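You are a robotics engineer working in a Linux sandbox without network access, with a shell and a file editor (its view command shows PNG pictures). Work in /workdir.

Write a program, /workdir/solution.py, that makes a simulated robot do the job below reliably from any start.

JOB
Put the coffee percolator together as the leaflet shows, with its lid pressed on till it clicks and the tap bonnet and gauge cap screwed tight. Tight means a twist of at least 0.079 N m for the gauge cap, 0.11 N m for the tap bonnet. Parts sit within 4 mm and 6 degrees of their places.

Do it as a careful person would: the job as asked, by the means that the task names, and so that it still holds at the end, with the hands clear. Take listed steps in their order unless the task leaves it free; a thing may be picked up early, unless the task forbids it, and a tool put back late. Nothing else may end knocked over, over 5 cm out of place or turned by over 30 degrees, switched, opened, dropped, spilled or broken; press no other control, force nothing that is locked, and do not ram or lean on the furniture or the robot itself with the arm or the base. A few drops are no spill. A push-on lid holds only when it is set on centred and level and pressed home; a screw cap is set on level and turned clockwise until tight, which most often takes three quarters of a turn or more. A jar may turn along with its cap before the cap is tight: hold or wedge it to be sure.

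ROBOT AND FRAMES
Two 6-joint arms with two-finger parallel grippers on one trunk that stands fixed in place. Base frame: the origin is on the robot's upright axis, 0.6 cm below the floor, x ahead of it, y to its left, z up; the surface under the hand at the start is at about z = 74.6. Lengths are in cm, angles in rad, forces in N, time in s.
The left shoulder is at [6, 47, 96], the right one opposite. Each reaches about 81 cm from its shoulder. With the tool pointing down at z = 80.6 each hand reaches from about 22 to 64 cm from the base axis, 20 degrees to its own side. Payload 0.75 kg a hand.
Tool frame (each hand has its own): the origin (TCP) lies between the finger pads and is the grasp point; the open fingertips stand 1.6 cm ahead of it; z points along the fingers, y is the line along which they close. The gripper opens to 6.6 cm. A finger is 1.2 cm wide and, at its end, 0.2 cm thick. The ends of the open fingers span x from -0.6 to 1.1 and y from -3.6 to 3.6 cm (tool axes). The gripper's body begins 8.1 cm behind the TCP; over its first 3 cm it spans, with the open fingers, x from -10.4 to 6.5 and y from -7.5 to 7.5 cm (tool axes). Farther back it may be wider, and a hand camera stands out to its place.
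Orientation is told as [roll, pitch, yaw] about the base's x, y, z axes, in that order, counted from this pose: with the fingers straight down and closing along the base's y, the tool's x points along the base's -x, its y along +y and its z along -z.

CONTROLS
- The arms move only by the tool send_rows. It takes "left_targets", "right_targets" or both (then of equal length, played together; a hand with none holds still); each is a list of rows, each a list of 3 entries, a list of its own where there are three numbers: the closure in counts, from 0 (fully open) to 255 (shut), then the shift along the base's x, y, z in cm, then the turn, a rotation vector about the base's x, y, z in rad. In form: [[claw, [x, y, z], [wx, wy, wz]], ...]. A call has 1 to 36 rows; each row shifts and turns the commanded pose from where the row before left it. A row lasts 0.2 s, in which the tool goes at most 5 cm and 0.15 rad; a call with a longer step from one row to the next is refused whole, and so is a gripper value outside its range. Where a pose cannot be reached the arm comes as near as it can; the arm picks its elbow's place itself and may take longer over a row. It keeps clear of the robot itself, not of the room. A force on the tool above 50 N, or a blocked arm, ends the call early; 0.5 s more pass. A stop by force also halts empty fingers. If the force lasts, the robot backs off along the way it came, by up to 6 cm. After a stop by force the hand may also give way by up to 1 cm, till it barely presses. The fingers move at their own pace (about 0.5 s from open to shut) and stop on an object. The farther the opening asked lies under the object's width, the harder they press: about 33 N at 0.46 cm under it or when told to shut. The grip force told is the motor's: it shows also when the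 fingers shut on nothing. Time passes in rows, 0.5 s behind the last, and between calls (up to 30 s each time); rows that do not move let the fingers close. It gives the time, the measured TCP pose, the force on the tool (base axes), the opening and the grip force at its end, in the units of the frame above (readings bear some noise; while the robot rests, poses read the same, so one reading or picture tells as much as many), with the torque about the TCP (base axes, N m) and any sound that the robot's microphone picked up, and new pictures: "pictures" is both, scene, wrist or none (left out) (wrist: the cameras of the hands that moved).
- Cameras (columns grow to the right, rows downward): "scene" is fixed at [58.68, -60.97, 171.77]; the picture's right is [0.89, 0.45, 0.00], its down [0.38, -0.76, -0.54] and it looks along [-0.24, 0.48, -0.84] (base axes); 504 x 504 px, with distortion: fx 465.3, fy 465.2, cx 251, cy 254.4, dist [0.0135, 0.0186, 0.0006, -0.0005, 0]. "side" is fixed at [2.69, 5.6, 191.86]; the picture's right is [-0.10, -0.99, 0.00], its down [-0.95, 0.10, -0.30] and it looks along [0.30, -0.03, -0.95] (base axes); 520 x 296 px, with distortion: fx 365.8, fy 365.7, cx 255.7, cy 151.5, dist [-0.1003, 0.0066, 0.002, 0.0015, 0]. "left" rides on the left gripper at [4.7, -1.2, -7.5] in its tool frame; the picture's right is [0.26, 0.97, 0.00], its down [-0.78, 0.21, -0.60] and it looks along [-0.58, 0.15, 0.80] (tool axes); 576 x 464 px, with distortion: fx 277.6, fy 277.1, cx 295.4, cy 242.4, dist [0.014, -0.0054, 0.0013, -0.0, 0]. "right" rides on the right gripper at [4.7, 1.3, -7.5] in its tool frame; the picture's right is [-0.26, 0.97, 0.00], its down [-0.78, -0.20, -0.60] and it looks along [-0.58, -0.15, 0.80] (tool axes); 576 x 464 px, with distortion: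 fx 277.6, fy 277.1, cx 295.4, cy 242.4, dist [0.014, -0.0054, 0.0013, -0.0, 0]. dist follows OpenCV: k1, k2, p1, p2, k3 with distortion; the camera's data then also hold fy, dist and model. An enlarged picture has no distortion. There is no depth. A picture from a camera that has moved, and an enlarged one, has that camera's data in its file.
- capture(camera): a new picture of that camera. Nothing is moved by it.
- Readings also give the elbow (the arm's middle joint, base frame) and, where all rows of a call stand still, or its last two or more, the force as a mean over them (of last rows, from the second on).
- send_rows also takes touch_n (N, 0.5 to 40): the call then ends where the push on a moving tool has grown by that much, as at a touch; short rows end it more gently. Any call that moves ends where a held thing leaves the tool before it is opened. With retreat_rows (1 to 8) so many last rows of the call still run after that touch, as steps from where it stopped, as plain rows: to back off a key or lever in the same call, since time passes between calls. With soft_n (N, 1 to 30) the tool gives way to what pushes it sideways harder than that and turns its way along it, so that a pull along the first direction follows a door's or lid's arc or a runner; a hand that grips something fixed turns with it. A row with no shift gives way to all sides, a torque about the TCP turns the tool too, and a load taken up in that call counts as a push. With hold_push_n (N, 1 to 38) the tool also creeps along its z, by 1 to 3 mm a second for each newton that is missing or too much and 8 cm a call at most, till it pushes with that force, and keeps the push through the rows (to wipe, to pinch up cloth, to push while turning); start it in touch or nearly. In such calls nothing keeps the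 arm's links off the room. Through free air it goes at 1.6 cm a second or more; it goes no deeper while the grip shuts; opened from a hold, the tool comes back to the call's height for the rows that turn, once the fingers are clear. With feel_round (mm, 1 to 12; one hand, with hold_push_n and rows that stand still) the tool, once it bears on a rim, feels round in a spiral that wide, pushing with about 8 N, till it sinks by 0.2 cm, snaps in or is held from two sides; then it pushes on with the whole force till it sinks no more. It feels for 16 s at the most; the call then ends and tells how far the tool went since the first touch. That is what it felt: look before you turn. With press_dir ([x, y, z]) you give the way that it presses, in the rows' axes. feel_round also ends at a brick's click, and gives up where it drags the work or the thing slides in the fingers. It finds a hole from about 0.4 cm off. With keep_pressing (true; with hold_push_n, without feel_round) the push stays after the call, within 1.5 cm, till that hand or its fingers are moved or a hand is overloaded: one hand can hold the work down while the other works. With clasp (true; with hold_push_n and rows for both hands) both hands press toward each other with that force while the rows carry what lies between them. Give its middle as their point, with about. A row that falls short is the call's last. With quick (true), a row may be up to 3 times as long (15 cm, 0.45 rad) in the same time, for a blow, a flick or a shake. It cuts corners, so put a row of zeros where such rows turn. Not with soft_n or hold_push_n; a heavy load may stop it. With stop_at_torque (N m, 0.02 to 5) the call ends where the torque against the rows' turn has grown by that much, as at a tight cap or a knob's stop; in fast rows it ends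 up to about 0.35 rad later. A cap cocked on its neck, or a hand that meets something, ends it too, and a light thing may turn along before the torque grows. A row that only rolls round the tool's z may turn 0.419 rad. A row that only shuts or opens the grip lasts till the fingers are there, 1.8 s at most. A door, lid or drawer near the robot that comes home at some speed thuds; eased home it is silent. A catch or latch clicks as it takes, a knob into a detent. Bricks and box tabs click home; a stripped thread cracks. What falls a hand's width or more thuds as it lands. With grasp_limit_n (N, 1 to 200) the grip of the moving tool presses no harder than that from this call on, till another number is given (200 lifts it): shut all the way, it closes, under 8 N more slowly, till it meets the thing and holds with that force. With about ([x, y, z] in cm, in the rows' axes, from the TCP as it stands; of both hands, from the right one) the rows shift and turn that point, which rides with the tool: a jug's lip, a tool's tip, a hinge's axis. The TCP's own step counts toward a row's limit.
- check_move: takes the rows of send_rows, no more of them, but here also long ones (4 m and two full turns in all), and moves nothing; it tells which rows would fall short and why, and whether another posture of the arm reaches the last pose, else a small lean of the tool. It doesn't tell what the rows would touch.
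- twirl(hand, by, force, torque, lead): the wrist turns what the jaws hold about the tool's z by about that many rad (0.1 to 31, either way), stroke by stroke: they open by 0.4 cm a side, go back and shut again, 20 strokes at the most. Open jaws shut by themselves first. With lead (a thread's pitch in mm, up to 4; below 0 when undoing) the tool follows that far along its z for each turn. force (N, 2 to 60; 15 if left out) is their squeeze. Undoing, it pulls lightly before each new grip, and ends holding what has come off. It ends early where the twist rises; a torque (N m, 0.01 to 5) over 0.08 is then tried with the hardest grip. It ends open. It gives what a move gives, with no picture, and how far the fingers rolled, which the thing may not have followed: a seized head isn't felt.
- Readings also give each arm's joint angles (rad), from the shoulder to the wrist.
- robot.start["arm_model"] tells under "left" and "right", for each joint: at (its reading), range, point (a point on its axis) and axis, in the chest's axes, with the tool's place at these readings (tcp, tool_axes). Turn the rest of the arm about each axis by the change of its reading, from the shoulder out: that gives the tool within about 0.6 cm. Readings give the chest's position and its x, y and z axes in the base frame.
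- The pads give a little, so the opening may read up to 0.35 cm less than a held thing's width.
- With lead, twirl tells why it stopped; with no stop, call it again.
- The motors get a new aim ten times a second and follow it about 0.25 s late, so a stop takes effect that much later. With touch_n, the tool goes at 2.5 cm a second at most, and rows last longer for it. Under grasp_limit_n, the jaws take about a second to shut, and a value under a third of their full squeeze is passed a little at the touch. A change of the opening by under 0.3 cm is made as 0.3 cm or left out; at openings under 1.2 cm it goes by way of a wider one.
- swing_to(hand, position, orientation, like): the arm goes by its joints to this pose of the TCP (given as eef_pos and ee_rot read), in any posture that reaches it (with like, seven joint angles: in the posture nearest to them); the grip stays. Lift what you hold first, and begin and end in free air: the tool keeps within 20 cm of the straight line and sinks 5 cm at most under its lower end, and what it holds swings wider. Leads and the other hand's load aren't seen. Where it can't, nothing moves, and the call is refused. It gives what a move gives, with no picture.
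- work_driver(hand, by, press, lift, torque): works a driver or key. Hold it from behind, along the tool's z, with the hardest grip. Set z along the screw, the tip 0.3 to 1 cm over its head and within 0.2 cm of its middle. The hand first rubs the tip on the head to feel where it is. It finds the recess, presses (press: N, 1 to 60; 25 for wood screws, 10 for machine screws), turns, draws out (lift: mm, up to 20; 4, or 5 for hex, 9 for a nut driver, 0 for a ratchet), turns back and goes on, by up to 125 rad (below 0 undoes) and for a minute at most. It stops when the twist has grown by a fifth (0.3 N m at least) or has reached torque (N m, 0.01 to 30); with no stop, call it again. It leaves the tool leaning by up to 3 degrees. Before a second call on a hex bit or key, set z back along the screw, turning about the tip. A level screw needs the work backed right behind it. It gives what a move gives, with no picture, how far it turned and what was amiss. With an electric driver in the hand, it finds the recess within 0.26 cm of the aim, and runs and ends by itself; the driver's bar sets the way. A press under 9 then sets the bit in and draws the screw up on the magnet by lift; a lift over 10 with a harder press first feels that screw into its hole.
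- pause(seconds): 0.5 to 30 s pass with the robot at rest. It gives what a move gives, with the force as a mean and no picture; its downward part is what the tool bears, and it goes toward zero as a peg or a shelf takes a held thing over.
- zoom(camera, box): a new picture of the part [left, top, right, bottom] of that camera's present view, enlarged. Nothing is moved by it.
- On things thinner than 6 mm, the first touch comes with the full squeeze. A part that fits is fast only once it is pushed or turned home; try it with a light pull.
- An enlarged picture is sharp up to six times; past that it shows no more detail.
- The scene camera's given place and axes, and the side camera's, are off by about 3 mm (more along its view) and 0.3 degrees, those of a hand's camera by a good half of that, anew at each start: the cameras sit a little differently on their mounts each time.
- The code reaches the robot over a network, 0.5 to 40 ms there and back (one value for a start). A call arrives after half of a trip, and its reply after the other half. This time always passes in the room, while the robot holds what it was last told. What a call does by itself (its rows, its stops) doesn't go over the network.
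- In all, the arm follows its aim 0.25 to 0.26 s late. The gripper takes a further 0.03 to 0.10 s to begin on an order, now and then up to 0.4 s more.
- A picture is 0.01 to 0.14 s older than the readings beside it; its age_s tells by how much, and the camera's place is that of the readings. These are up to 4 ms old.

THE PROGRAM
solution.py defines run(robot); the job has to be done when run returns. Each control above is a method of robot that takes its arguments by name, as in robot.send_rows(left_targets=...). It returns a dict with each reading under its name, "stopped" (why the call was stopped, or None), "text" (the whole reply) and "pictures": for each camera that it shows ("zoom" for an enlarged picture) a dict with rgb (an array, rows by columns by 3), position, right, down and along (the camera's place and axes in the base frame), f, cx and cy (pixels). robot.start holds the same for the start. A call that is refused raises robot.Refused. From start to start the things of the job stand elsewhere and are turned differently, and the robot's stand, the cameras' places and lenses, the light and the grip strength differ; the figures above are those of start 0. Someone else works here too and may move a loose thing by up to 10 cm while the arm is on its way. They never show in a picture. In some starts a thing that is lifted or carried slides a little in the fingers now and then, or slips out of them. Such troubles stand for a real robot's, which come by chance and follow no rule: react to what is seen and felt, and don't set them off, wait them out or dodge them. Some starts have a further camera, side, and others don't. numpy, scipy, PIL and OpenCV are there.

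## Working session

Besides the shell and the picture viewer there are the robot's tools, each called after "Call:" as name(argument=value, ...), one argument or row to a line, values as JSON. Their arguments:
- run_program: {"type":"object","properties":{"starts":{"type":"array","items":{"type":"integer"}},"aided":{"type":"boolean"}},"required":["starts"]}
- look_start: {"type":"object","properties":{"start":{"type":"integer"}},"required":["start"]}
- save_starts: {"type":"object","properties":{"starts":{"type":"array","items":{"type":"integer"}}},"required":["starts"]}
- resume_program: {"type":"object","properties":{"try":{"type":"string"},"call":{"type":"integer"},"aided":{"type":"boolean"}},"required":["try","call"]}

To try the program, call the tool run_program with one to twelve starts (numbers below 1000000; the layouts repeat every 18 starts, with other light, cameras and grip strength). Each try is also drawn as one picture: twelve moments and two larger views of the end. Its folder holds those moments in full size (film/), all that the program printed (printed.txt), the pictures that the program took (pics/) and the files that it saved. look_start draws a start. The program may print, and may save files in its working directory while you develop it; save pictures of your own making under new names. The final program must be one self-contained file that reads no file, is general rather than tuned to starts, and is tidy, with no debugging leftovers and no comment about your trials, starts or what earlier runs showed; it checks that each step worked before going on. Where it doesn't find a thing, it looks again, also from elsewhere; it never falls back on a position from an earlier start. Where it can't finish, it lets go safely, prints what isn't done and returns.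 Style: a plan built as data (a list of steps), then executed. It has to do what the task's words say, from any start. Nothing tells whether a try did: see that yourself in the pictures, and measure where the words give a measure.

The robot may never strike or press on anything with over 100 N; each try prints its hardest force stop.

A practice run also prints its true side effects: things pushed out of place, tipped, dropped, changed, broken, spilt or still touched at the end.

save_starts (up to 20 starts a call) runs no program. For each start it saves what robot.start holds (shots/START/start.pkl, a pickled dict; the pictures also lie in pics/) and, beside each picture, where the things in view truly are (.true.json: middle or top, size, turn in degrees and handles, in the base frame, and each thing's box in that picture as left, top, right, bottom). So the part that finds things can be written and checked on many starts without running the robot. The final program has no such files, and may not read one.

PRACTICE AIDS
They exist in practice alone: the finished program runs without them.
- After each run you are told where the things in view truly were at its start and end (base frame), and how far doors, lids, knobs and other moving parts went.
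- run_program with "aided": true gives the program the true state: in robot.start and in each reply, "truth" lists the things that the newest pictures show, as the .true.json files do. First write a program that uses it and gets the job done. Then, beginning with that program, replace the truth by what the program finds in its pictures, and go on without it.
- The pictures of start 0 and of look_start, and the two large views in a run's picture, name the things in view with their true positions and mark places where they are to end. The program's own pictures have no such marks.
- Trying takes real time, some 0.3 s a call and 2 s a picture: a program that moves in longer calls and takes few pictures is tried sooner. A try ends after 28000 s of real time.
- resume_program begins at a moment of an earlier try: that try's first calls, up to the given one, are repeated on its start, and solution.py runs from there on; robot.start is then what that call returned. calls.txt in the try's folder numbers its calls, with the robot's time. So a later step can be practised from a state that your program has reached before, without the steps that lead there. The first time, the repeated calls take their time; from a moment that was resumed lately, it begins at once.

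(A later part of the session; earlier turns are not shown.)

```bash
cd /workdir && cat parts/e_search.py parts/f_planning.py
```

```text
# --------------------------------------------------------------------------- finding things on the table

CELL = 0.2
SURE = 0.2


def find_bench(views, arms):
    """The table stands before the robot, some way below its shoulders."""
    below = arms[0].shoulder[2] - 22
    rough = [fit(Thing(BENCH, frame((x, y, below))), views[::2], Leeway((3, 3, 0.8), (0, 0, 0.08)))
             for x in (24, 32) for y in (-8, 0, 8)]
    return fit(max(rough, key=lambda result: result.share).thing, views, Leeway((0.5, 0.5, 0.4), (0, 0, 0.01)))


def best_views(thing, views, others, count):
    """The views that show the thing largest."""
    def size(view):
        pixels, depth = view.project(points)
        shown = view.shows(pixels)
        for other in others:
            shown &= ~other.hides(view.eye, points)
        return np.mean(shown * view.focal[0] / depth)

    points = carry(thing.pose, thing.shape.points[::1 + len(thing.shape.points) // 40])
    return sorted(views, key=size, reverse=True)[:count]


def resting(shape, rest, spot, yaw):
    """A thing at rest with its middle over a spot of the table."""
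    axes = about(Z, yaw) @ about(Y, rest.tilt * DEG)
    return Thing(shape, frame(spot + rest.height * Z - axes[:, 2] * [1, 1, 0] * shape.height / 2, axes))


def resting_leeway(thing, shift, rise):
    """The freedom of a thing that stands or lies on the table."""
    spin = min(0.15, 2 * shift / thing.shape.radius) if thing.shape.period else 0
    if thing.axis[2] > 0.9:
        return Leeway((shift, shift, rise), (0, 0, spin))
    return Leeway((shift, shift, rise), (spin, 0.03, 0.1), frame(thing.middle, about(Z, bearing(thing.axis))))


def has_its_colour(thing, views):
    """Whether the thing looks orange or black if it should, and not orange otherwise."""
    body = 0.85 * (carry(thing.pose, thing.shape.points) - thing.middle) + thing.middle
    ring = thing.place + (thing.shape.radius + 3) * heading(np.arange(0, math.tau, 0.5))
    inside, outside = [], []
    for view in views:
        for colours, points in ((inside, body), (outside, ring)):
            pixels = view.project(points)[0]
            column, row = pixels[view.shows(pixels)].round().astype(int).T
            colours.extend(view.rgb[row, column])
    if not inside or not outside:
        return False
    red, green, blue = np.median(inside, axis=0)
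    if thing.shape.colour == "black":
        return np.percentile(np.max(inside, axis=1), 15) < 0.4 * np.percentile(outside, 70)
    return (red > 1.25 * green and red > 1.6 * blue + 15) == (thing.shape.colour == "orange")


def prolongations(thing):
    """The shifts that prolong a lying rod; unlike a line of the furniture, its edges must not go on there."""
    is_rod = thing.shape.height > 8 and abs(thing.axis[2]) < 0.5
    return np.outer([1, -1] if is_rod else [], (thing.shape.height + 1) * heading(bearing(thing.axis)))


class TableMap:
    """The table seen from above: the edges on which the views agree, at any height over it."""

    def __init__(self, bench, views):
        self.bench, self.views, self.layers = bench, views, {}
        x, y = np.meshgrid(np.arange(-6, TABLE_DEPTH + 4, CELL), np.arange(-TABLE_WIDTH / 2 - 4, TABLE_WIDTH / 2 + 4, CELL))
        self.points = carry(bench.pose, np.stack([x, y, 0 * x], -1))
        covered = Thing(SURROUNDINGS, bench.pose).hides(1e4 * Z, self.points.reshape(-1, 3)).reshape(x.shape)
        self.on_table = (x > 0) & (np.abs(y) < TABLE_WIDTH / 2) & ~covered

    def edges(self, height):
        """Complex numbers with the clearness of each cell's edge and twice the angle of its normal."""
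        if height not in self.layers:
            total, count = 0, 1.0
            for view in self.views:
                pixels, depth = view.project(self.points + height * Z)
                plan = cv2.remap(view.rgb, pixels.astype(np.float32), None, cv2.INTER_LINEAR)
                plan = 16 * np.sqrt(plan.astype(np.float32) + 10)
                slope = (cv2.Scharr(plan, -1, 1, 0) + 1j * cv2.Scharr(plan, -1, 0, 1)) / 32
                weight = view.shows(pixels) * np.minimum(25 / depth, 1.5) ** 2
                total = total + weight * np.sum(slope ** 2, -1) / (np.sum(np.abs(slope) ** 2, -1) + 150)
                count = count + weight
            self.layers[height] = ndimage.gaussian_filter(total / count, 0.6)
        return self.layers[height]

    def match(self, thing, height):
        """How well the thing's outline from above matches with its middle on each cell."""
        eye = thing.middle + [0.1, 0, 1e4]
        points, directions = thing.outline(eye)
        used = ~thing.hides(eye, points) & ((np.abs(points[:, 2] - height) < 0.05) | (thing.axis[2] < 0.9))
        used &= np.abs(directions[:, 2]) < 0.5
        offsets, wanted = points[used] - thing.middle, -np.exp(2j * bearing(directions[used])) / used.sum()
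        beyond = prolongations(thing)
        column, row = np.round(np.concatenate([offsets, *(offsets + beyond[:, None])])[:, :2] / CELL).astype(int).T
        half = max(np.abs(column).max(), np.abs(row).max())
        stamp = np.zeros((2 * half + 1, 2 * half + 1), complex)
        np.add.at(stamp, (row + half, column + half), np.concatenate([wanted] + [-0.35 * wanted] * len(beyond)))
        edges = self.edges(height)
        return cv2.filter2D(edges.real, -1, stamp.real) + cv2.filter2D(edges.imag, -1, stamp.imag)

    def likely_things(self, shape, rest, free, count):
        yaws = np.arange(0, 360 if rest.tilt else 90 if shape is HOLDER else 1, 10) * DEG
        things = [resting(shape, rest, np.zeros(3), yaw) for yaw in yaws]
        matches = np.array([self.match(thing, rest.outline) * free for thing in things])
        for _ in range(count):
            k, row, column = np.unravel_index(matches.argmax(), matches.shape)
            yield Thing(shape, frame(self.points[row, column], self.bench.pose[:3, :3]) @ things[k].pose)
            matches[np.cos(yaws - yaws[k]) > 0.8, max(row - 8, 0):row + 9, max(column - 8, 0):column + 9] = 0

    def find(self, shape, others):
        """The best match for the shape anywhere on the table where no other thing is."""
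        taken = [thing.distance(self.points + height * Z) < 0.5 for thing in others for height in (0.1, 1.0)]
        free = self.on_table & ~ndimage.binary_fill_holes(np.any(taken, axis=0))
        results = []
        for rest in shape.rests:
            for thing in self.likely_things(shape, rest, free, 1 if shape is POT else 4):
                views = best_views(thing, self.views, others, 8)
                result = fit(best_spin(thing, views, others), views, resting_leeway(thing, 0.25, 0.15), others)
                result.share -= max((fit(Thing(shape, shifted(result.thing.pose, shift)), views, JUST_THERE, others).share
                                     for shift in prolongations(result.thing)), default=0)
                if not has_its_colour(result.thing, views):
                    result.share /= 3
                if rest is not shape.rests[0]:
                    result.share *= 0.75
                results.append(result)
        return max(results, key=lambda result: result.share)


def best_spin(thing, views, others):
    """The thing turned about its own axis as the views suggest."""
    if not thing.shape.period:
        return thing

    def support(turned):
        found = sightings(turned, views, others, turned.place, np.zeros((1, 6)))
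        return sum(s.support(np.zeros((1, 1)), 0.3 * step * thing.shape.radius * s.scale)[0] - 0.15 * s.weights.sum()
                   for s in found)

    step = min(0.25, 0.8 / thing.shape.radius)
    spins = frame(axes=about(Z, np.arange(0, thing.shape.period * DEG, step)))
    return max((Thing(thing.shape, pose) for pose in thing.pose @ spins), key=support)


# --------------------------------------------------------------------------- keeping clear

HAND_BLOCKS = [Block((0, 0, -9.0), (4.0, 15.0, 3.1)), Block((-0.9, 0, -12), (4.8, 4.0, 6.0)),
               Block((-4.1, 0, -9.8), (4.4, 4.0, 2.4), -25 * DEG), Block((-8.4, 0, -11.7), (4.4, 5.2, 3.0), -25 * DEG)]


@functools.lru_cache(64)
def hand_points(arm, opening):
    """Points on the outline of a hand in its tool frame."""
    camera = Block((5.2, math.copysign(1.35, arm.mount[1, 3]), -8.2), (1.8, 2.0, 1.8), -37 * DEG)
    edges = [np.linspace(piece[:4], piece[4:], 1 + int(piece[0, 2] - piece[4, 2]), endpoint=False).reshape(-1, 3)
             for piece in finger_pieces(opening)]
    return np.concatenate(edges + [block.points() for block in HAND_BLOCKS + [camera]])


def clearance(arm, q, points, things):
    """The least distance of an arm, with the given points riding on its tool, from the things."""
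    tool = arm.forward(q)
    outline = carry(tool, points)
    wrist = tool[..., :3, 3] - arm.hand * tool[..., :3, 2]
    links = np.concatenate([np.linspace(wrist + 4 * tool[..., :3, 2], wrist, 2, axis=-2),
                            np.linspace(wrist, arm.elbow(q), 10, axis=-2)], -2)
    hand = distance_to(things, outline).min(-1)
    return np.minimum(hand, 2 * (distance_to(things, links).min(-1) - 3.5))


def cheapest_path(lengths, start, choose_end):
    """The nodes of a graph from the start to the end that is chosen by the costs of getting there; none if cut off."""
    totals, before = csgraph.dijkstra(lengths, directed=False, indices=start, return_predecessors=True)
    way = [choose_end(totals)]
    while way[0] != start and way[0] >= 0:
        way.insert(0, before[way[0]])
    return way if way[0] == start else []


def way_stations(arm, start, goal):
    """Joint angles over and behind the straight way from the start to the goal."""
    for q in np.linspace(start, goal, 5):
        pose, out = arm.forward(q), heading(q[0])
        for up, back, tip in [(3, 0, 0), (7, 0, 0), (7, 5, 0), (12, 1, 0), (17, 4, 0), (17, 4, 0.3), (24, 0, 0),
                              (14, 12, 0), (24, 10, 0), (32, 12, 0), (2, 10, 0)]:
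            yield arm.solve(frame(pose[:3, 3] + up * Z - back * out, about(np.cross(out, Z), tip) @ pose[:3, :3]))
        yield arm.solve(backed(pose, APPROACH))
        yield np.array([q[0], -0.35, 1.6, 0, 1.6, q[5]])


def escape(arm, q, room):
    """Joint angles that lead step by step out of a tight place, upward and toward the shoulder."""
    random = np.random.default_rng(0)
    for stride in np.linspace(0.7, 2.0, 14):
        tries = q + stride * random.uniform(-1, 1, (70, 6)) * [0.03, 0.04, 0.07, 0.1, 0.1, 0.15]
        worth = np.minimum(room(tries), 3) + 0.15 * arm.forward(tries)[:, 2, 3] - 5 * tries[:, 1]
        q = tries[np.argmax(worth + 100 * np.minimum(arm.margin(tries) - 0.02, 0))]
        yield q


def find_way(arm, goal, points, things, table):
    """Joint angles by way of which an arm gets to its goal with room to spare, or None."""
    def room(q):
        return np.minimum(clearance(arm, q, points, things), carry(arm.forward(q), points)[..., 2].min(-1) - table)

    def shortest(stations, spare):
        stations = np.array(stations)
        nodes = np.r_[ends, stations[(arm.margin(stations) > 0) & is_clear(stations, spare)]]
        places = arm.forward(nodes)[:, :3, 3]
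        lengths, checked = norm(places[:, None] - places) + 4 * norm(nodes[:, None] - nodes) + 3, set()
        while len(way := cheapest_path(lengths, 0, lambda totals: 1)):
            for a, b in zip(way, way[1:]):
                q = np.linspace(nodes[a], nodes[b], 3 + int(lengths[a, b] / min(spare, 1.2)))
                if (a, b) not in checked and not all(is_clear(q[first::4], spare).all() for first in (2, 0, 1, 3)):
                    lengths[a, b] = lengths[b, a] = np.inf
                    break
                checked.add((a, b))
            else:
                return nodes[way[1:]]
        return None

    def is_clear(q, spare):
        away = norm(arm.forward(q)[:, None, :3, 3] - arm.forward(ends)[:, :3, 3])
        return room(q) >= np.minimum(spare, (room_at_ends - 0.15 + min(0.12, 0.08 * spare) * away).min(1))

    ends = np.array([arm.joints, goal])
    room_at_ends, stations = room(ends), list(way_stations(arm, *ends))
    way = shortest(stations, 2.5)
    if way is None:
        stations += [q for end in ends for q in escape(arm, end, room)]
    for spare in (1.5, 0.6):
        way = shortest(stations, spare) if way is None else way
    return way


# --------------------------------------------------------------------------- choosing grasps and places

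PAD = np.array([0.33, 0, 1.25])
PITCHES, MAX_LEAN = np.arange(-180, 180, 7.5) * DEG, 68 * DEG
TURNS = frame(axes=about(Z, np.arange(0, 360, 15) * DEG))
APPROACH = 6.0


def grasps(grip, pitches, pad=PAD):
    """Poses of the tool in a thing's frame, by pitch about the line of closing and by turn about the thing's axis."""
    axes = about(Z, np.array(grip.turns) * DEG) @ about(Y, pitches)[:, None] @ FINGERS_DOWN
    return frame(grip.place, axes) @ frame(-pad)


def backed(pose, by):
    return pose @ frame(-by * Z)


def lean(pose):
    return angle_between(pose[..., :3, 2], -Z)


def strain(arm, poses, points, things, table):
    """How awkward each pose of the tool is for the arm; infinite where it can't be reached or something is in the way."""
    q = arm.solve(poses)
    margin = arm.margin(q)
    usable = (margin > 0.03) & (lean(poses) < MAX_LEAN)
    usable[usable] = (carry(poses[usable], points)[..., 2] + 0.05 * points[:, 2]).min(-1) > table + 0.04
    room = clearance(arm, q[usable], points, things)
    cost = np.full(usable.shape, np.inf)
    cost[usable] = np.where(room > 0.1, 0.5 / np.clip(room, 0.1, 3) + 0.12 / margin[usable] + 0.4 * np.abs(q[usable, 3]), np.inf)
    return cost


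def worst_strain(arm, stages, points, things, table):
    """The greatest strain over the stages of each move."""
    cost = np.zeros(stages[0].shape[:-2])
    for poses in stages:
        left = np.isfinite(cost)
        if left.any():
            cost[left] = np.maximum(cost[left], strain(arm, poses[left], points, things, table))
    return cost


def picking_strain(arm, thing, grip, grasp, others, table):
    poses, points = thing.pose @ grasp, hand_points(arm, min(grip.width + grip.gape, OPEN))
    stages = poses, backed(poses, APPROACH), shifted(poses, 4 * Z), backed(poses, APPROACH / 2)
    cost = worst_strain(arm, stages, points, others, table) + 10 * np.abs(poses[..., 2, 1])
    left = np.isfinite(cost)
    cost[left] += np.where(thing.shape.distance(carry(grasp[left], points)).min(-1) > 0.05, 0, np.inf)
    return cost


def placing_strain(arm, grip, poses, heights, others, table):
    points = hand_points(arm, grip.width + grip.berth)
    return worst_strain(arm, [shifted(poses, height * Z) for height in heights], points, others, table)


@dataclass
class Carry:
    """A way to take a thing somewhere: the tool's pose in the thing's frame is its grasp."""
    cost: float
    arm: Arm = None
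    thing: Thing = None
    grip: Grip = None
    grasp: np.ndarray = None


def pickings(arms, thing, grips, others, table, on_axis=False):
    """For each arm, grip and pitch, the least awkward way to lift the thing, best first; none if the pot covers it."""
    ends, ways = [thing], []
    raised = carry(shifted(thing.pose, np.outer((0, 1.5, 3, 4.5), Z)), thing.shape.points)
    gaps = distance_to([other for other in others if other.shape is POT], raised).min(1)
    if gaps.min() < min(gaps[0] - 0.3, 0.7):
        return ways
    if thing.shape.reversible and thing.axis[2] < 0.9:
        ends.append(Thing(thing.shape, thing.pose @ frame(thing.shape.height * Z, about(X, math.pi))))
    for arm, end, grip in itertools.product(arms, ends, grips):
        options = grasps(grip, np.zeros(1), PAD * Z) if on_axis else grasps(grip, PITCHES)
        for costs, choices in zip(picking_strain(arm, end, grip, options, others, table), options):
            if np.isfinite(costs.min()):
                ways.append(Carry(costs.min() + 3 / grip.gape, arm, end, grip, choices[costs.argmin()]))
    return sorted(ways, key=lambda way: way.cost)


def plan_carry(ways, goal, drop, others, table):
    """The best of the ways to lift a thing with which it can also be lowered onto the goal from so high above."""
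    best = Carry(np.inf)
    for way in ways:
        poses = goal @ TURNS @ way.grasp
        costs = way.cost + 3 * lean(poses) ** 2 + 10 * np.abs(poses[:, 2, 1])
        hopeful = costs < best.cost
        costs = costs[hopeful] + placing_strain(way.arm, way.grip, poses[hopeful], (0, drop, drop / 2), others, table)
        if costs.min(initial=np.inf) < best.cost:
            best = replace(way, cost=costs.min())
    return best


def free_spots(thing, arms, bench, others):
    """Places on the table with room for the thing, some way apart; the handiest come first."""
    radius = thing.shape.radius
    x, y = np.meshgrid(np.arange(radius + 4, TABLE_DEPTH, 2.0), np.arange(-50, 51, 2.0))
    spots = carry(bench.pose, np.stack([x, y, 0 * x], -1).reshape(-1, 3))
    ring = radius * heading(np.arange(0, math.tau, 0.4))
    points = np.concatenate([share * ring + height * Z for share in (0.3, 1) for height in (0.3, 7, 15)])
    room = distance_to(others, spots[:, None] + points).min(1)
    stretch = np.min([np.abs(norm((spots - arm.shoulder)[:, :2]) - 40) for arm in arms], axis=0)
    costs = np.where(room > 1.5, 0.1 * norm(spots - thing.place) + 0.1 * stretch - room, np.inf)
    chosen = []
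    while np.isfinite(costs.min()):
        chosen.append(spots[costs.argmin()])
        costs[norm(spots - chosen[-1]) < 4.5] = np.inf
    return chosen


POT_WALL = np.concatenate([8.3 * heading(np.arange(0, math.tau, 0.15)) + height * Z for height in (0.3, 5, 19)])
POT_FITTINGS = POT.points[norm(POT.points[:, :2]) > 9][::5]


def crowding(poses, thing):
    """By how much the wall or the tap of the pot in these poses is too near a thing for a hand to take it with ease."""
    x, y, _ = np.moveaxis(carry(inverse(poses), thing.middle[None])[..., 0, :], -1, 0)
    extent = norm((carry(thing.pose, thing.shape.points) - thing.middle)[:, :2]).max()
    return np.maximum(max(8, extent + 4) - np.minimum(np.hypot(x, y) - 7, np.hypot(x - np.clip(x, 0, TAP_X), y)), 0)


def pot_route(pot, bench, fixed, loose, shortfall):
    """Poses through which the pot slides to where the shortfall is least and its tap is over the table.

    It crosses loose things only if it must, and stays put if there is little to gain.
    """
    steps = np.meshgrid(np.arange(-17, 4) * 1.5, np.arange(-15, 16) * 1.5, np.arange(-22, 23) * 10 * DEG, indexing="ij")
    states = np.stack(steps, -1)

    def poses_at(values):
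        return frame(pot.place + values * [1, 1, 0], about(Z, values[..., 2]) @ pot.pose[:3, :3])

    def room(things):
        fittings = np.array([distance_to(things, carry(slab, POT_FITTINGS)).min(-1) for slab in poses])
        return np.minimum(distance_to(things, carry(poses[:, :, :1], POT_WALL)).min(-1), 0.7 * fittings).ravel()

    poses, start = poses_at(states), norm(states).argmin()
    from_edge = carry(inverse(bench.pose), poses[..., :3, 3].reshape(-1, 3))[:, 0] - 8.3
    firm, soft = np.minimum(room(fixed), from_edge), room(loose)
    toll = 1 + np.maximum(2.5 - np.minimum(firm, soft), 0) ** 2 + 15 * (soft < 0.9)
    toll[firm < min(0.9, firm[start] - 0.1)] = 1e6
    pairs = cKDTree(states.reshape(-1, 3) / [1.5, 1.5, 10 * DEG]).query_pairs(1.8, output_type="ndarray").T
    lengths = norm(np.subtract(*states.reshape(-1, 3)[pairs]) * [1, 1, 8]) * toll[pairs].mean(0)
    overhang = np.maximum(5 - carry(inverse(bench.pose) @ poses, TAP_X * X[None])[..., 0, 0], 0)
    at_end = 3 * toll + (20 * shortfall(poses) + 4 * overhang + 2 * sum(crowding(poses, thing) ** 2 for thing in loose)).ravel()
    at_end[start] -= 40
    way = cheapest_path(coo_matrix((lengths, pairs), (toll.size,) * 2), start, lambda totals: np.argmin(totals + at_end))
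    route = states.reshape(-1, 3)[way]
    route[1:-1] = (route[:-2] + 2 * route[1:-1] + route[2:]) / 4
    return poses_at(route)


def plan_drag(arms, route, riders, others, table):
    """The grasp that takes the pot farthest along its route, and the number of poses it gets through."""
    best, reached = Carry(np.inf), 0
    pot = Thing(POT, route[0])
    for arm in arms:
        for grip in (grip for grip in POT.grips if distance_to(riders, carry(pot.pose, np.array([grip.place]))) > 2):
            options = grasps(grip, PITCHES[np.abs(PITCHES) < 46 * DEG]).reshape(-1, 4, 4)
            cost = picking_strain(arm, pot, grip, options, riders + others, table) + grip.place[2] / 3 + 3 * options[:, 2, 2]
            for grasp, first in zip(options[np.isfinite(cost)], cost[np.isfinite(cost)]):
                along = placing_strain(arm, grip, route @ grasp, (0, 3), others, table)
                count = int(np.cumprod(along < 3).sum())
                total = first + along[:count].max(initial=0) + (len(route) - count) + 4 * (count < len(route))
                if count > 1 and total < best.cost:
                    best, reached = Carry(total, arm, pot, grip, grasp), count
    return best, reached
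```

```bash
cd /workdir && cat parts/g_shop.py parts/i_plan.py
```

```text
# --------------------------------------------------------------------------- the workshop

# Poses of the left hand, mirrored for the right: x, y, z, and its turn and forward lean in degrees.
READY, PARKED = (26, 36, 108, 0, 0), (24, 50, 108, 0, 0)
TOUR = [(26, 56, 104, -50, 20), (36, 52, 106, -10, 0), (40, 50, 108, -90, 0), (30, 46, 116, -40, 25), (22, 40, 98, 10, 15),
        (34, 38, 106, 0, -15), (42, 34, 108, -80, 10), (38, 30, 106, 85, -10), (36, 26, 106, 40, 0), (22, 24, 104, 0, 0),
        (36, 14, 100, -50, 48), (43, 13, 106, -35, 26), (30, 8, 104, 0, 10), (24, 10, 104, -85, 5)]
TOUR_SHIFTS = [(0, 0, 3.5), (-3, 3, 5), (-2, -2, 7)]
ORDER_OF_SEARCH = (POT, LID, BASKET, SPREADER, HOLDER, TUBE, STEM, SEAL, BONNET, CAP, SPRING)


def posture(arm, values):
    x, y, z, turn, lean = values
    side = np.sign(arm.shoulder[1])
    return frame((x, side * y, z), about(Z, side * turn * DEG) @ about(Y, -lean * DEG) @ FINGERS_DOWN)


def is_parked(arm):
    return norm(arm.pose[:3, 3] - posture(arm, PARKED)[:3, 3]) < 4


@dataclass
class Load:
    """What a hand holds, with its pose in the tool frame and, while it is carried, the pose it was taken from."""
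    shape: Shape
    grip: Grip
    pose: np.ndarray
    taken_from: np.ndarray = None


class Workshop(Body):
    """What is known of the table and its things, and the looks and moves that go by it."""

    def __init__(self, robot):
        super().__init__(robot)
        self.bench, self.tours = None, 0
        self.things, self.fitted, self.brought = {}, {}, set()

    @property
    def table(self):
        return self.bench.place[2]

    @property
    def pot(self):
        return self.things[POT]

    def fixtures(self):
        return [Thing(SURROUNDINGS, self.bench.pose), Thing(STAND, frame())]

    def on_pot(self):
        return [Thing(shape, self.pot.pose @ pose) for shape, pose in self.fitted.items()]

    def obstacles(self, *without):
        return self.fixtures() + [thing for thing in [*self.things.values(), *self.on_pot()] if thing.shape not in without]

    def riding_points(self, arm):
        points = hand_points(arm, max(arm.opening, OPEN * (1 - arm.claw / 255)))
        return np.r_[points, carry(arm.load.pose, arm.load.shape.points)] if arm.load else points

    def go(self, arm, pose):
        way = find_way(arm, arm.solve(pose), self.riding_points(arm), self.obstacles(), self.table)
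        if way is None:
            raise Trouble(f"the {arm.side} arm finds no clear way")
        for q in way:
            self.swing({arm: q}, pace=2.0 if arm.load else 3.0, rest=3)

    def park(self, arm):
        if not is_parked(arm):
            self.go(arm, posture(arm, PARKED))

    def travel(self, arm, pose):
        """Takes a hand to a pose, with the other one out of its way."""
        for other in self.arms:
            if other is not arm:
                self.park(other)
        self.go(arm, pose)

    def look(self, arm, points=None, margin=0.7):
        """A new view from a hand's camera, enlarged round the points if there are any."""
        if points is None:
            return View(arm, self.robot.capture(camera=arm.side)["pictures"][arm.side])
        local = carry(inverse(arm.pose @ arm.mount), points)
        corners = np.concatenate([(local[:, :2] + side) / np.maximum(local[:, 2:], 1) for side in (margin, -margin)])
        corners = np.clip(corners * arm.lens["f"] + [arm.lens["cx"], arm.lens["cy"]], 0, arm.picture_size - 1)
        half = (arm.picture_size - 1) / 2 * np.clip(np.max(np.ptp(corners, axis=0) / arm.picture_size), 0.18, 1)
        middle = np.clip((corners.min(0) + corners.max(0)) / 2, half, arm.picture_size - 1 - half)
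        box = np.r_[middle - half, middle + half].round().astype(int).tolist()
        return View(arm, self.robot.zoom(camera=arm.side, box=box)["pictures"]["zoom"])

    def tour(self):
        """Views of the whole table from both hands, from somewhat other places each time."""
        def angles(*values):
            return {arm: arm.solve(posture(arm, value + np.r_[shift, 0, 0])) for arm, value in zip(self.arms, values)}

        views, shift = [], TOUR_SHIFTS[(self.tours - 1) % len(TOUR_SHIFTS)] if self.tours else (0, 0, 0)
        self.tours += 1
        for arm in self.arms:
            arm.set_opening(OPEN)
        self.swing(angles(READY, READY))
        for values in zip(TOUR, TOUR[::-1]):
            pictures = self.swing(angles(*values), rest=3, pictures="wrist")["pictures"]
            views += [View(arm, pictures[arm.side]) for arm in self.arms]
        self.swing({arm: arm.solve(posture(arm, PARKED)) for arm in self.arms})
        return views

    def survey(self):
        """Looks over the whole table and finds each thing that is not yet on the pot."""
        views = self.tour()
        if self.bench is None:
            if calibrate(self.arms, views) < 150:
                raise Trouble("the views of the hand cameras don't agree")
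            self.bench = find_bench(views, self.arms).thing
        table_map, things = TableMap(self.bench, views), {}
        for shape in ORDER_OF_SEARCH:
            if shape not in self.fitted and (thing := self.locate(shape, table_map, things)):
                things[shape] = thing
        if POT not in things:
            raise Trouble("the pot is not to be seen")
        self.things = things

    def locate(self, shape, table_map, found):
        """The thing of that shape among those not found so far, or None."""
        others = [self.fixtures()[0], *found.values()]
        if shape is TUBE and HOLDER in found:
            tube = Thing(TUBE, shifted(found[HOLDER].pose, 0.5 * Z))
            in_holder = fit(tube, best_views(tube, table_map.views, others, 8), Leeway((0.15, 0.15, 0.05)), others)
            if in_holder.share >= 0.7 * SURE:
                return in_holder.thing
        guises = [POT, LIDDED_POT] if shape is POT and LID in self.brought else [shape]
        best = max((table_map.find(guise, others) for guise in guises), key=lambda result: result.share)
        return Thing(shape, best.thing.pose) if best.share >= SURE else None


# --------------------------------------------------------------------------- the plan

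def rings(x, *circles):
    """Points on level circles, each given by its radius and height, round an axis of the pot."""
    return np.concatenate([radius * heading(np.arange(0, math.tau, 0.3)) + [x, 0, height] for radius, height in circles])


WELL, RIM, STEM_TOP = rings(0, (2.5, 7.0)), rings(0, (8.0, 20.0)), rings(0, (1.0, 19.9), (1.0, 18.0))
TAP, GAUGE = rings(TAP_X, (1.3, 8.9), (1.5, 7.0)), rings(GAUGE_X, (0.9, 17.4), (1.25, 15.8))
ATTEMPTS = 7

PLAN = [
    ("find the pot and its parts", Workshop.survey),
    ("stand the pump stem in the well", put_on, Seat(STEM, POT, 0, 7.0, FLOOR, FLOOR, WELL, hover=14.5), lower),
    ("slide the spring onto the stem", put_on, Seat(SPRING, STEM, 0, 19.5, 15.5, 10.5, STEM_TOP), lower),
    ("slide the basket onto the stem", put_on, Seat(BASKET, STEM, 0, 19.5, 12.8, 12.7, STEM_TOP), lower),
    ("lay the spreader on the basket", put_on, Seat(SPREADER, STEM, 0, 19.5, 17.2, 17.2, STEM_TOP), lower),
    ("press the lid on till it clicks", put_on, Seat(LID, POT, 0, 20.0, 19.3, LID_HOME, RIM, stir=0.3), press_home),
    ("put the seal into the tap", put_on, Seat(SEAL, POT, TAP_X, 8.9, 8.0, 8.0, TAP, hover=3.2), lower),
    ("screw the tap bonnet tight", put_on, Seat(BONNET, POT, TAP_X, 8.9, 8.6, 8.1, TAP, 0.11, hover=3.2), screw_tight),
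    ("slide the gauge tube into its sockets", put_on, Seat(TUBE, POT, GAUGE_X, 17.4, 8.8, 8.0, GAUGE), lower),
    ("screw the gauge cap tight", put_on, Seat(CAP, POT, GAUGE_X, 17.4, 17.1, 16.6, GAUGE, 0.079, hover=3.2), screw_tight),
    ("take the hands away", free_hands),
]
SEATS = [arguments[0] for _, skill, *arguments in PLAN if skill is put_on]


def attempt(shop, text, skill, *arguments):
    """Carries out a step; after a trouble it frees the hands, looks at everything anew and tries again."""
    for number in range(ATTEMPTS):
        try:
            if number:
                free_hands(shop)
            if number and skill is put_on:
                shop.survey()
            skill(shop, *arguments)
            print(f"Done: {text}.")
            return True
        except (Trouble, shop.robot.Refused) as trouble:
            print(f"Trouble while trying to {text}: {trouble}")
    return False


def run(robot):
    shop = Workshop(robot)
    for number, step in enumerate(PLAN):
        if not attempt(shop, *step):
            attempt(shop, *PLAN[-1])
            print("Not done: " + "; ".join(text for text, *_ in PLAN[number:-1] or PLAN[-1:]) + ".")
            return
```

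```bash
cd /workdir && cat parts/h_skills.py
```

```text
# --------------------------------------------------------------------------- taking hold and letting go

def outline_points(thing):
    return carry(thing.pose, thing.shape.points)


def held(arm):
    return Thing(arm.load.shape, arm.pose @ arm.load.pose)


def has_lost_load(arm):
    return arm.opening < arm.load.grip.width - 0.6


def tool_at(arm, pose, height):
    """The pose of the tool with the held part so high above a pose."""
    return shifted(pose, height * Z) @ inverse(arm.load.pose)


def height_over(arm, pose):
    return held(arm).place[2] - pose[2, 3]


def take_hold(shop, plan):
    """Closes the hand on a thing, making sure on the way in that it is still there."""
    arm, thing, grip = plan.arm, plan.thing, plan.grip
    others, views = shop.obstacles(thing.shape), []
    arm.set_opening(grip.width + grip.gape)
    shop.travel(arm, backed(thing.pose @ plan.grasp, APPROACH))
    for back in (APPROACH, 2.5, 0.0):
        if views:
            shop.settle(arm, backed(thing.pose @ plan.grasp, back), PAD, 0.1 + 0.1 * back)
        views.append(shop.look(arm, outline_points(thing)))
        thing = fit(plan.thing, views, resting_leeway(thing, 0.3, 0.03), others).thing
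        shown = fit(thing, views[-1:], JUST_THERE, others)
        if shown.expected > 20 and shown.share < 0.75 * thing.shape.sure:
            raise Trouble(f"the {thing.shape.name} is no longer where it was seen")
    close_on(shop, arm, thing, grip)


def close_on(shop, arm, thing, grip):
    """Shuts the fingers on the thing between them, which they centre and square."""
    pose = inverse(arm.pose) @ thing.pose
    shop.grip(arm, 0)
    if abs(arm.opening - grip.width + 0.15) > 0.45:
        raise Trouble(f"the fingers close to {arm.opening:.1f} cm, which is not the {thing.shape.name}'s width")
    held_at = carry(pose, np.array([grip.place]))[0]
    square = turn_onto(pose[:3, 2], unit(pose[:3, 2] * [1, 0, 1]))
    arm.load = Load(thing.shape, grip, frame(held_at * [1, 0, 1], square) @ frame(-held_at) @ pose)


def pick_up(shop, plan):
    arm = plan.arm
    take_hold(shop, plan)
    arm.load.taken_from = held(arm).pose
    del shop.things[plan.thing.shape]
    shop.glide(arm, shifted(arm.pose, 4 * Z), pace=0.7, rest=2)
    check_load(shop, arm)


def check_load(shop, arm):
    """Finds how the part sits between the fingers now."""
    load, part = arm.load, held(arm)
    if has_lost_load(arm):
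        raise Trouble(f"the {load.shape.name} has left the fingers")
    view = shop.look(arm, outline_points(part))
    pads = view.tool @ frame(carry(load.pose, np.array([load.grip.place]))[0])
    firm = fit(part, [view], Leeway((0.08, 0.03, 0.05), (0.01, 0.02, 0), pads))
    slid = fit(part, [view], Leeway((0.3, 0.03, 0.45), (0.01, 0.12, 0), pads))
    result = firm if firm.share > 0.85 * slid.share else slid
    if result.share < load.shape.sure:
        raise Trouble(f"the {load.shape.name} doesn't show between the fingers")
    load.pose = inverse(view.tool) @ result.thing.pose


def sink(shop, arm, pose, aim, enough, stride, stir=0.15):
    """Lowers the held part to a height over a pose, step by step, while the wrist keeps its foot in line.

    Where it bears on something before it is low enough, it is stirred under that light touch to find its way.
    """
    foot, radii, behind, gain = arm.load.pose[:3, 3], [stir, 2 * stir], 0.0, 0.9
    touch = 0.011 * norm((arm.pose[:3, 3] - arm.shoulder)[:2])
    while (height := height_over(arm, pose)) > aim:
        step = 0
        if behind < touch:
            step = min(stride, height - aim + 0.15, stride + touch - 0.2 - behind)
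            lower = arm.solve(shifted(arm.pose, -step * Z))
            steered = arm.nudged(lower, foot, gain * (pose[:3, 3] - held(arm).place))
            shop.urge(arm, np.linspace(0, steered - arm.joints, 3 + int(step / 0.3))[1:])
        elif radii and height > enough:
            shop.stir(arm, foot, radii.pop(0))
        else:
            break
        behind, gain = max(behind + step - height + height_over(arm, pose), 0), 0.5
    return height


def let_go(shop, arm, rise=4.0):
    shop.grip(arm, arm.load.grip.width + arm.load.grip.berth)
    arm.load = None
    shop.glide(arm, shifted(arm.pose, rise * Z), pace=0.7, rest=2)


def best_turn(shop, arm, load, goal, drop, wound_up=False):
    """The goal of a held part, turned about its axis as suits the arm best."""
    goals = goal @ TURNS
    poses = goals @ inverse(load.pose)
    cost = placing_strain(arm, load.grip, poses, (0, drop, drop / 2), shop.obstacles(load.shape), shop.table)
    if not np.isfinite(cost.min()):
        raise Trouble(f"the {load.shape.name} can't be put down the way it sits in the fingers")
    return goals[np.argmin(cost + 10 * np.abs(poses[:, 2, 1]) + wound_up * arm.solve(poses)[:, 5])]


def set_down(shop, arm, pose):
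    shop.travel(arm, tool_at(arm, pose, 4.5))
    check_load(shop, arm)
    shop.settle(arm, tool_at(arm, pose, 3.2), arm.load.pose[:3, 3], 0.15)
    shop.glide(arm, tool_at(arm, pose, 1.0), pace=0.4, rest=2)
    sink(shop, arm, pose, -0.4, np.inf, 0.4)
    shop.things[arm.load.shape] = Thing(arm.load.shape, frame([*held(arm).place[:2], pose[2, 3]], pose[:3, :3]))
    let_go(shop, arm)


def free_hands(shop):
    """Puts back what is being carried, opens the hands and takes them out of the way."""
    for arm in shop.arms:
        if arm.load and arm.load.taken_from is not None and not has_lost_load(arm):
            set_down(shop, arm, arm.load.taken_from)
        if shop.things and not is_parked(arm):
            shop.grip(arm, arm.opening + 1.2 * (arm.squeeze > 2))
            arm.load = None
            for way in (-APPROACH * arm.pose[:3, 2], 5 * Z, 5 * Z):
                q = arm.solve(shifted(arm.pose, np.linspace(0, way, 6)))
                room = clearance(arm, q, shop.riding_points(arm), shop.obstacles())
                if arm.margin(q[-1]) > 0 and room.min() > min(room[0] - 0.3, 0.3):
                    shop.play({arm: q[1:]})
            shop.park(arm)


# --------------------------------------------------------------------------- bringing things within reach

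def shortfall(shop, seat, poses):
    """By how much the seat of the pot in these poses and its part are beyond the easy reach of one arm."""
    def beyond(places, arm, reach):
        return np.maximum(norm((places - arm.shoulder)[..., :2]) - reach, 0)

    seats, part = carry(poses, seat.x * X[None])[..., 0, :], shop.things[seat.part].middle
    costs = [(beyond(seats, arm, 52 if seat.x else 58), beyond(part, arm, 54)) for arm in shop.arms]
    return np.min([to_seat + to_part for to_seat, to_part in costs], axis=0) - min(to_part for _, to_part in costs)


def slide_pot(shop, seat, need_of_room=0.0):
    """Slides the pot to where this seat, and if possible the later ones, are easy to reach; first it clears the way."""
    def all_shortfalls(poses):
        return need_of_room * crowding(poses, shop.things[seat.part]) + sum(
            (0.7 if other is seat else 0.15) * shortfall(shop, other, poses) for other in SEATS if other.part in shop.things)

    fixed = shop.fixtures() + [thing for thing in shop.things.values() if not thing.shape.grips]
    loose = [thing for thing in shop.things.values() if thing.shape.grips and thing is not shop.pot]
    route = pot_route(shop.pot, shop.bench, fixed, loose, all_shortfalls)
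    for thing in loose:
        crossed = thing.distance(carry(route, np.r_[POT_WALL, POT_FITTINGS])).min(1)
        if crossed.min() < min(0.5, crossed[0]) or crowding(route[-1], thing) > max(4, crowding(route[0], thing)):
            for plan, goal in itertools.islice(stopovers(shop, thing, route), 1):
                move_on_table(shop, plan, goal)
    while len(route) > 1:
        route = drag_pot(shop, route)


def drag_pot(shop, route):
    """Takes the pot as far along its route as one grasp can; returns the rest of the route."""
    plan, count = plan_drag(shop.arms, route, shop.on_pot(), shop.obstacles(POT, *shop.fitted), shop.table)
    if not (arm := plan.arm):
        raise Trouble("no hand can take hold of the pot")
    take_hold(shop, plan)
    poses = np.concatenate([between(a, b, (0.25, 0.5, 0.75, 1)) for a, b in zip(route, route[1:count])])
    poses[:, 2, 3] = (arm.pose @ inverse(plan.grasp) @ frame(plan.grip.place))[2, 3] - plan.grip.place[2]
    for first in range(0, len(poses), 12):
        shop.play({arm: arm.solve(poses[first:first + 12] @ plan.grasp)}, touching=True)
    reached = held(arm).pose
    shop.things[POT] = Thing(POT, frame([*reached[:2, 3], shop.pot.place[2]], about(Z, bearing(reached[:3, 0]))))
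    let_go(shop, arm)
    shop.glide(arm, backed(arm.pose, 2), rest=3)
    check_pot(shop, [shop.look(arm)], 1.5)
    return np.concatenate([shop.pot.pose[None], route[count:]])


def check_pot(shop, views, shift, rise=0.0):
    results = [fit(shop.pot, views, Leeway((far, far, rise), (0, 0, far / 15)), shop.obstacles(POT)) for far in (shift, 0.8)]
    result = results[int(results[0].share < 0.85 * results[1].share)]
    if result.share < POT.sure:
        raise Trouble("the pot is no longer where it was seen")
    shop.things[POT] = result.thing


def plan_fetch(shop, thing, seat):
    """The best way to take a part from where it is straight to its seat."""
    others = shop.obstacles(thing.shape)
    ways = pickings(shop.arms, thing, thing.shape.grips, others, shop.table, on_axis=bool(seat.twist))
    return plan_carry(ways, shop.pot.pose @ frame((seat.x, 0, seat.depth)), seat.over - seat.depth, others, shop.table)


def ways_to_shift(shop, thing):
    grips = thing.shape.grips + thing.shape.spare_grips
    narrow = [replace(grip, gape=0.9) for grip in grips]
    return pickings(shop.arms, thing, grips + narrow, shop.obstacles(thing.shape), shop.table)


def stopovers(shop, thing, route):
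    """Ways to stand a part, or else to lay it, on a free spot off the pot's route, each with the part as it is then."""
    shape, others, ways = thing.shape, shop.obstacles(thing.shape), ways_to_shift(shop, thing)
    spots = free_spots(thing, shop.arms, shop.bench, others + [Thing(POT, pose) for pose in route[:0:-3]])
    rests = sorted((rest for rest in shape.rests if rest.steady), key=lambda rest: rest.tilt)
    for rest, spot in itertools.product(rests, spots):
        goals = [resting(shape, rest, spot, yaw) for yaw in np.arange(0, 360 if rest.tilt else 1, 30) * DEG]
        options = [(plan_carry(ways, goal.pose, 4.5, others, shop.table), goal) for goal in goals
                   if distance_to(others, outline_points(goal)).min() > 1.4 and crowding(route[-1], goal) < 3]
        yield from sorted((option for option in options if option[0].arm), key=lambda option: option[0].cost)


def move_on_table(shop, plan, goal):
    pick_up(shop, plan)
    set_down(shop, plan.arm, best_turn(shop, plan.arm, plan.arm.load, goal.pose, 4.5))


def plan_next_leg(shop, seat):
    """The best way to take a part to its seat, or on to a spot from which it gets there more easily.

    Returns the plan, and the part as it is on that spot or None.
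    """
    def onward_cost(part):
        if part.axis[2] < 0.9 and seat.twist:
            upright = Thing(part.shape, frame([*part.middle[:2], shop.table]))
            standing_up = plan_carry(ways_to_shift(shop, part), upright.pose, 4.5, shop.obstacles(part.shape), shop.table)
            return 3 + standing_up.cost + onward_cost(upright)
        spins = TURNS[:1 + part.shape.period // 15:3]
        return max(plan_fetch(shop, Thing(part.shape, pose), seat).cost for pose in part.pose @ spins)

    direct = plan_fetch(shop, shop.things[seat.part], seat)
    options = [(direct.cost, direct, None)]
    for plan, goal in stopovers(shop, shop.things[seat.part], shop.pot.pose[None]) if direct.cost > 9 else ():
        if np.isfinite(cost := plan.cost + onward_cost(goal) + 1):
            options.append((cost, plan, goal))
        if len(options) > 6 or cost < 9:
            break
    return min(options, key=lambda option: option[0])[1:]


def bring_near(shop, seat):
    """Moves the pot and the part about until a hand can take the part straight to its seat; returns how."""
    if seat.part not in shop.things:
        raise Trouble(f"the {seat.part.name} is not to be seen on the table")
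    if shortfall(shop, seat, shop.pot.pose) > 3:
        slide_pot(shop, seat)
    for _ in range(5):
        plan, goal = plan_next_leg(shop, seat)
        if goal:
            move_on_table(shop, plan, goal)
        elif plan.arm:
            return plan
        else:
            slide_pot(shop, seat, need_of_room=3)
    raise Trouble(f"no hand can take the {seat.part.name} the way it lies")


def fetch(shop, seat):
    """Looks at the seat, then picks up its part in such a way that it can go onto it; returns the arm."""
    plan = bring_near(shop, seat)
    axis = seat_axis(shop, plan.arm, Load(seat.part, plan.grip, inverse(plan.grasp)), seat)
    sight_seat(shop, plan.arm, seat, shifted(axis, seat.over * Z) @ plan.grasp, 2)
    pick_up(shop, plan)
    return plan.arm


# --------------------------------------------------------------------------- looking at the seats

def vantage_poses(shop, arm, near, points, count):
    """Poses near a given one from which the points show past the hand and its load, each from another side."""
    view, things = shop.look(arm), shop.obstacles()
    offsets = np.stack(np.meshgrid(np.arange(-14, 15, 2.0), np.arange(-14, 15, 2.0), (0, 3, 7)), -1).reshape(-1, 3)
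    poses = shifted(near, offsets)
    poses = poses[arm.margin(arm.solve(poses)) > 0.05]
    poses = poses[clearance(arm, arm.solve(poses), shop.riding_points(arm), things) > 1.3]
    if not len(poses):
        raise Trouble("there is no room to look at the seat")
    worth, rays = [], []
    for pose in poses:
        eye = (pose @ arm.mount)[:3, 3]
        pixels, depth = view.project(carry(view.tool @ inverse(pose), points))
        shown = view.shows(pixels) * np.exp(-norm((pixels - view.centre) / view.size) ** 2)
        for thing in [shop.pot, *(Thing(load.shape, pose @ arm.load.pose) for load in view.loads)]:
            shown *= ~thing.hides(eye, points)
        rays.append(unit(points.mean(0) - eye))
        worth.append(shown.mean() / (norm(points - eye).mean() + 0.3 * norm(pose[:3, 3] - arm.pose[:3, 3])))
    chosen = [np.argmax(worth)]
    while len(chosen) < count:
        worth = worth * np.minimum(angle_between(np.array(rays), rays[chosen[-1]]), 0.7)
        chosen.append(np.argmax(worth))
    return poses[chosen]


def look_round(shop, arm, near, points, count):
    """A whole and an enlarged view of the points from each of so many sides."""
    views = []
    for pose in vantage_poses(shop, arm, near, points, count):
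        shop.travel(arm, pose)
        views += [shop.look(arm), shop.look(arm, points)]
    return views


def sight_seat(shop, arm, seat, near, count):
    measure_seat(shop, seat, look_round(shop, arm, near, carry(shop.pot.pose, seat.marks), count), 0.2, 0.08 * (count - 1))


def measure_seat(shop, seat, views, shift, rise):
    """Finds just where the pot is, or the stem in it if the part goes onto that."""
    if seat.on is POT:
        return check_pot(shop, views, shift, rise)
    stem = Thing(STEM, shop.pot.pose @ shop.fitted[STEM])
    result = fit(stem, views, Leeway((shift, shift, rise)), shop.obstacles(STEM))
    if result.share < SURE:
        raise Trouble("the stem doesn't stand where it did")
    shop.fitted[STEM] = inverse(shop.pot.pose) @ result.thing.pose


def seat_foot(shop, seat):
    """Where the seat's axis meets the table."""
    return shop.pot.pose @ frame(shop.fitted[STEM][:3, 3] - FLOOR * Z if seat.on is STEM else seat.x * X)


def seat_axis(shop, arm, load, seat):
    """The foot of the seat's axis, turned as the load shall be."""
    goal = best_turn(shop, arm, load, shifted(seat_foot(shop, seat), seat.depth * Z), seat.over - seat.depth, bool(seat.twist))
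    return shifted(goal, -seat.depth * Z)


def part_at(shop, seat, height):
    return Thing(seat.part, shifted(seat_foot(shop, seat), height * Z))


def find_on_seat(shop, arm, seat, near):
    """Looks for the part on its seat from two sides; returns it as it sits there, or None."""
    points = outline_points(part_at(shop, seat, seat.home))
    points = points[points[:, 2] > points[:, 2].max() - max(2.2, 2 * seat.part.radius)]
    shop.fitted[seat.part] = frame((seat.x, 0, seat.home))
    views = look_round(shop, arm, near, points[::1 + len(points) // 60], 2)
    if seat.x:
        check_pot(shop, views, 0.3)
    others = shop.obstacles(seat.part)
    leeway = Leeway((0.25, 0.25, 0.3), (0.03, 0.03, 0.15 * bool(seat.part.period)), frame(points.mean(0)))
    result = max((fit(best_spin(part_at(shop, seat, seat.home + higher), views, others), views, leeway, others)
                  for higher in (0, 1.0)), key=lambda result: result.share)
    if result.share < seat.part.sure or (seat.part.colour and not has_its_colour(result.thing, views)):
        del shop.fitted[seat.part]
        return None
    shop.things.pop(seat.part, None)
    return result.thing


def is_home(shop, seat, part):
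    return -0.7 < part.place[2] - part_at(shop, seat, seat.home).place[2] < 0.4 and angle_between(part.axis, Z) < 6 * DEG


# --------------------------------------------------------------------------- putting parts on their seats

def line_up(shop, arm, seat):
    """Holds the part over its seat and measures both; returns the seat's axis."""
    axis = seat_axis(shop, arm, arm.load, seat)
    hides_seat = seat.part.radius > 5
    if hides_seat:
        sight_seat(shop, arm, seat, tool_at(arm, axis, seat.over), 1)
    shop.travel(arm, tool_at(arm, axis, seat.over))
    check_load(shop, arm)
    if not hides_seat:
        measure_seat(shop, seat, [shop.look(arm), shop.look(arm, carry(shop.pot.pose, seat.marks))], 0.08, 0)
    return frame(seat_foot(shop, seat)[:3, 3], axis[:3, :3])


def engage(shop, arm, seat):
    """Brings the held part into the mouth of its seat; returns the seat's axis."""
    aim = max(seat.mouth - 0.9, seat.depth - 0.25)
    for _ in range(3):
        axis = line_up(shop, arm, seat)
        shop.glide(arm, tool_at(arm, axis, seat.mouth + min(seat.hover - 1, 2.2)), pace=0.6, rest=2)
        if sink(shop, arm, axis, aim, aim + 0.35, 0.3, seat.stir) < aim + 0.55:
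            return axis
        shop.glide(arm, tool_at(arm, axis, seat.over), pace=0.6, rest=2)
    raise Trouble(f"the {seat.part.name} doesn't go into its seat")


def lower(shop, arm, seat, axis):
    """Leads the engaged part down as far as the hand has room."""
    heights = np.arange(seat.depth, seat.home - 0.01, -0.1)
    q = arm.solve(np.array([tool_at(arm, axis, height) for height in heights]))
    room = clearance(arm, q, hand_points(arm, arm.load.grip.width + arm.load.grip.berth), [shop.pot])
    lowest = heights[max(np.cumprod((room > 0.8) & (arm.margin(q) > 0)).sum() - 1, 0)]
    sink(shop, arm, axis, lowest - 0.1, lowest + 0.3, 0.9)


def press_home(shop, arm, seat, axis):
    """Pushes the held lid down harder and harder till it clicks."""
    knob, pushed = carry(arm.load.pose, np.array([arm.load.grip.place]))[0], 0
    while not pushed or not shop.has_clicked and pushed < 52 and arm.force[2] < 42:
        shop.push(arm, knob, 4)
        pushed += 4
    shop.push(arm, knob, -pushed)
    if not shop.has_clicked:
        raise Trouble("the lid doesn't click")


def follow_neck(shop, part):
    """Notes how the pot has turned on its foot, by the part on one of its necks."""
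    shop.things[POT] = Thing(POT, frame(shop.pot.place, about(Z, bearing(part.place - shop.pot.place))))


def regrip(shop, arm, seat, height):
    """Lets go of a screwed part whose foot is at that height, winds the wrist back over it and takes hold again."""
    load, part = arm.load, held(arm)
    part.pose = frame([*part.place[:2], shop.pot.place[2] + height], about(Z, bearing(part.pose[:3, 0])))
    rise = part.shape.height - load.grip.place[2] + 1.2
    let_go(shop, arm, rise)
    step = (part.shape.period or 10) * DEG
    wound_back = bearing(arm.pose[:3, 1]) - 90 * DEG + arm.motors[5] - JOINT_LOW[5] - 0.1

    def grasp_on(thing):
        turn = wound_back - (wound_back - bearing(thing.pose[:3, 0])) % step
        pads = thing.place + (load.grip.place[2] + seat.depth - height) * Z
        return frame(pads, about(Z, turn) @ FINGERS_DOWN) @ frame(-PAD * Z)

    shop.swing({arm: arm.solve(shifted(grasp_on(part), rise * Z))}, rest=3)
    views = [shop.look(arm, outline_points(part))]
    leeway = Leeway((0.2, 0.2, 0.04), (0, 0, 0.1 * bool(part.shape.period)))
    result = max((fit(guess, views, leeway) for guess in (part, best_spin(part, views, []))), key=lambda result: result.share)
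    if result.share < part.shape.sure:
        raise Trouble(f"the {part.shape.name} doesn't show on its neck")
    follow_neck(shop, result.thing)
    if abs(arm.solve(grasp_on(result.thing))[5] - arm.joints[5]) > 0.3:
        shop.swing({arm: arm.solve(shifted(grasp_on(result.thing), rise * Z))})
    shop.settle(arm, grasp_on(result.thing), PAD * Z, 0.1)
    close_on(shop, arm, result.thing, load.grip)


def pull_tight(shop, arm, seat):
    """Twists on in small steps; returns whether the part holds its twist with the wrist's friction on top."""
    twists = []
    while len(twists) < 20:
        shop.roll(arm, 0.03)
        twists.append(arm.twist)
        if arm.twist > 1.5 * seat.twist + 0.15:
            return True
    return np.median(twists[-8:]) > seat.twist + 0.1


def screw_tight(shop, arm, seat, axis):
    """Turns the held part clockwise, stroke by stroke, till it is tight."""
    start, turned = min(height_over(arm, axis), seat.depth), 0
    while turned < 5 * math.tau:
        before = arm.motors[5]
        if shop.roll(arm, max(JOINT_HIGH[5] - 0.65 - before, 0.05), stop_at_torque=0.12) and pull_tight(shop, arm, seat):
            return follow_neck(shop, held(arm))
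        turned += max(arm.motors[5] - before, 2)
        regrip(shop, arm, seat, max(start - THREAD_PITCH * turned / math.tau, seat.home))
        shop.push(arm, PAD * Z, 2)
    raise Trouble(f"the {seat.part.name} turns without getting tight")


def put_on(shop, seat, finish):
    """Brings a part to its seat, finishes it there in the given way, and makes sure by sight that it is home.

    After a trouble the part may be on its seat already; then it is taken hold of there.
    """
    part = None
    if seat.part in shop.brought and (plan := plan_fetch(shop, part_at(shop, seat, seat.depth), seat)).arm:
        part = find_on_seat(shop, plan.arm, seat, shifted(plan.thing.pose @ plan.grasp, 4 * Z))
    if part and finish is lower and is_home(shop, seat, part):
        return
    if part:
        plan = plan_fetch(shop, part, seat)
        if not (arm := plan.arm):
            raise Trouble(f"no hand can take hold of the {seat.part.name} on its seat")
        take_hold(shop, plan)
        axis = frame(seat_foot(shop, seat)[:3, 3], about(Z, bearing(held(arm).pose[:3, 0])))
    else:
        arm = fetch(shop, seat)
        shop.brought.add(seat.part)
        shop.has_clicked = False
        axis = engage(shop, arm, seat)
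        arm.load.taken_from = None
    finish(shop, arm, seat, axis)
    below_rim = 0 if seat.x else shop.pot.place[2] + POT.height - arm.pose[2, 3]
    let_go(shop, arm, 4 + max(below_rim, 0))
    part = find_on_seat(shop, arm, seat, arm.pose)
    if not part or not is_home(shop, seat, part):
        raise Trouble(f"the {seat.part.name} doesn't sit in its place")
```

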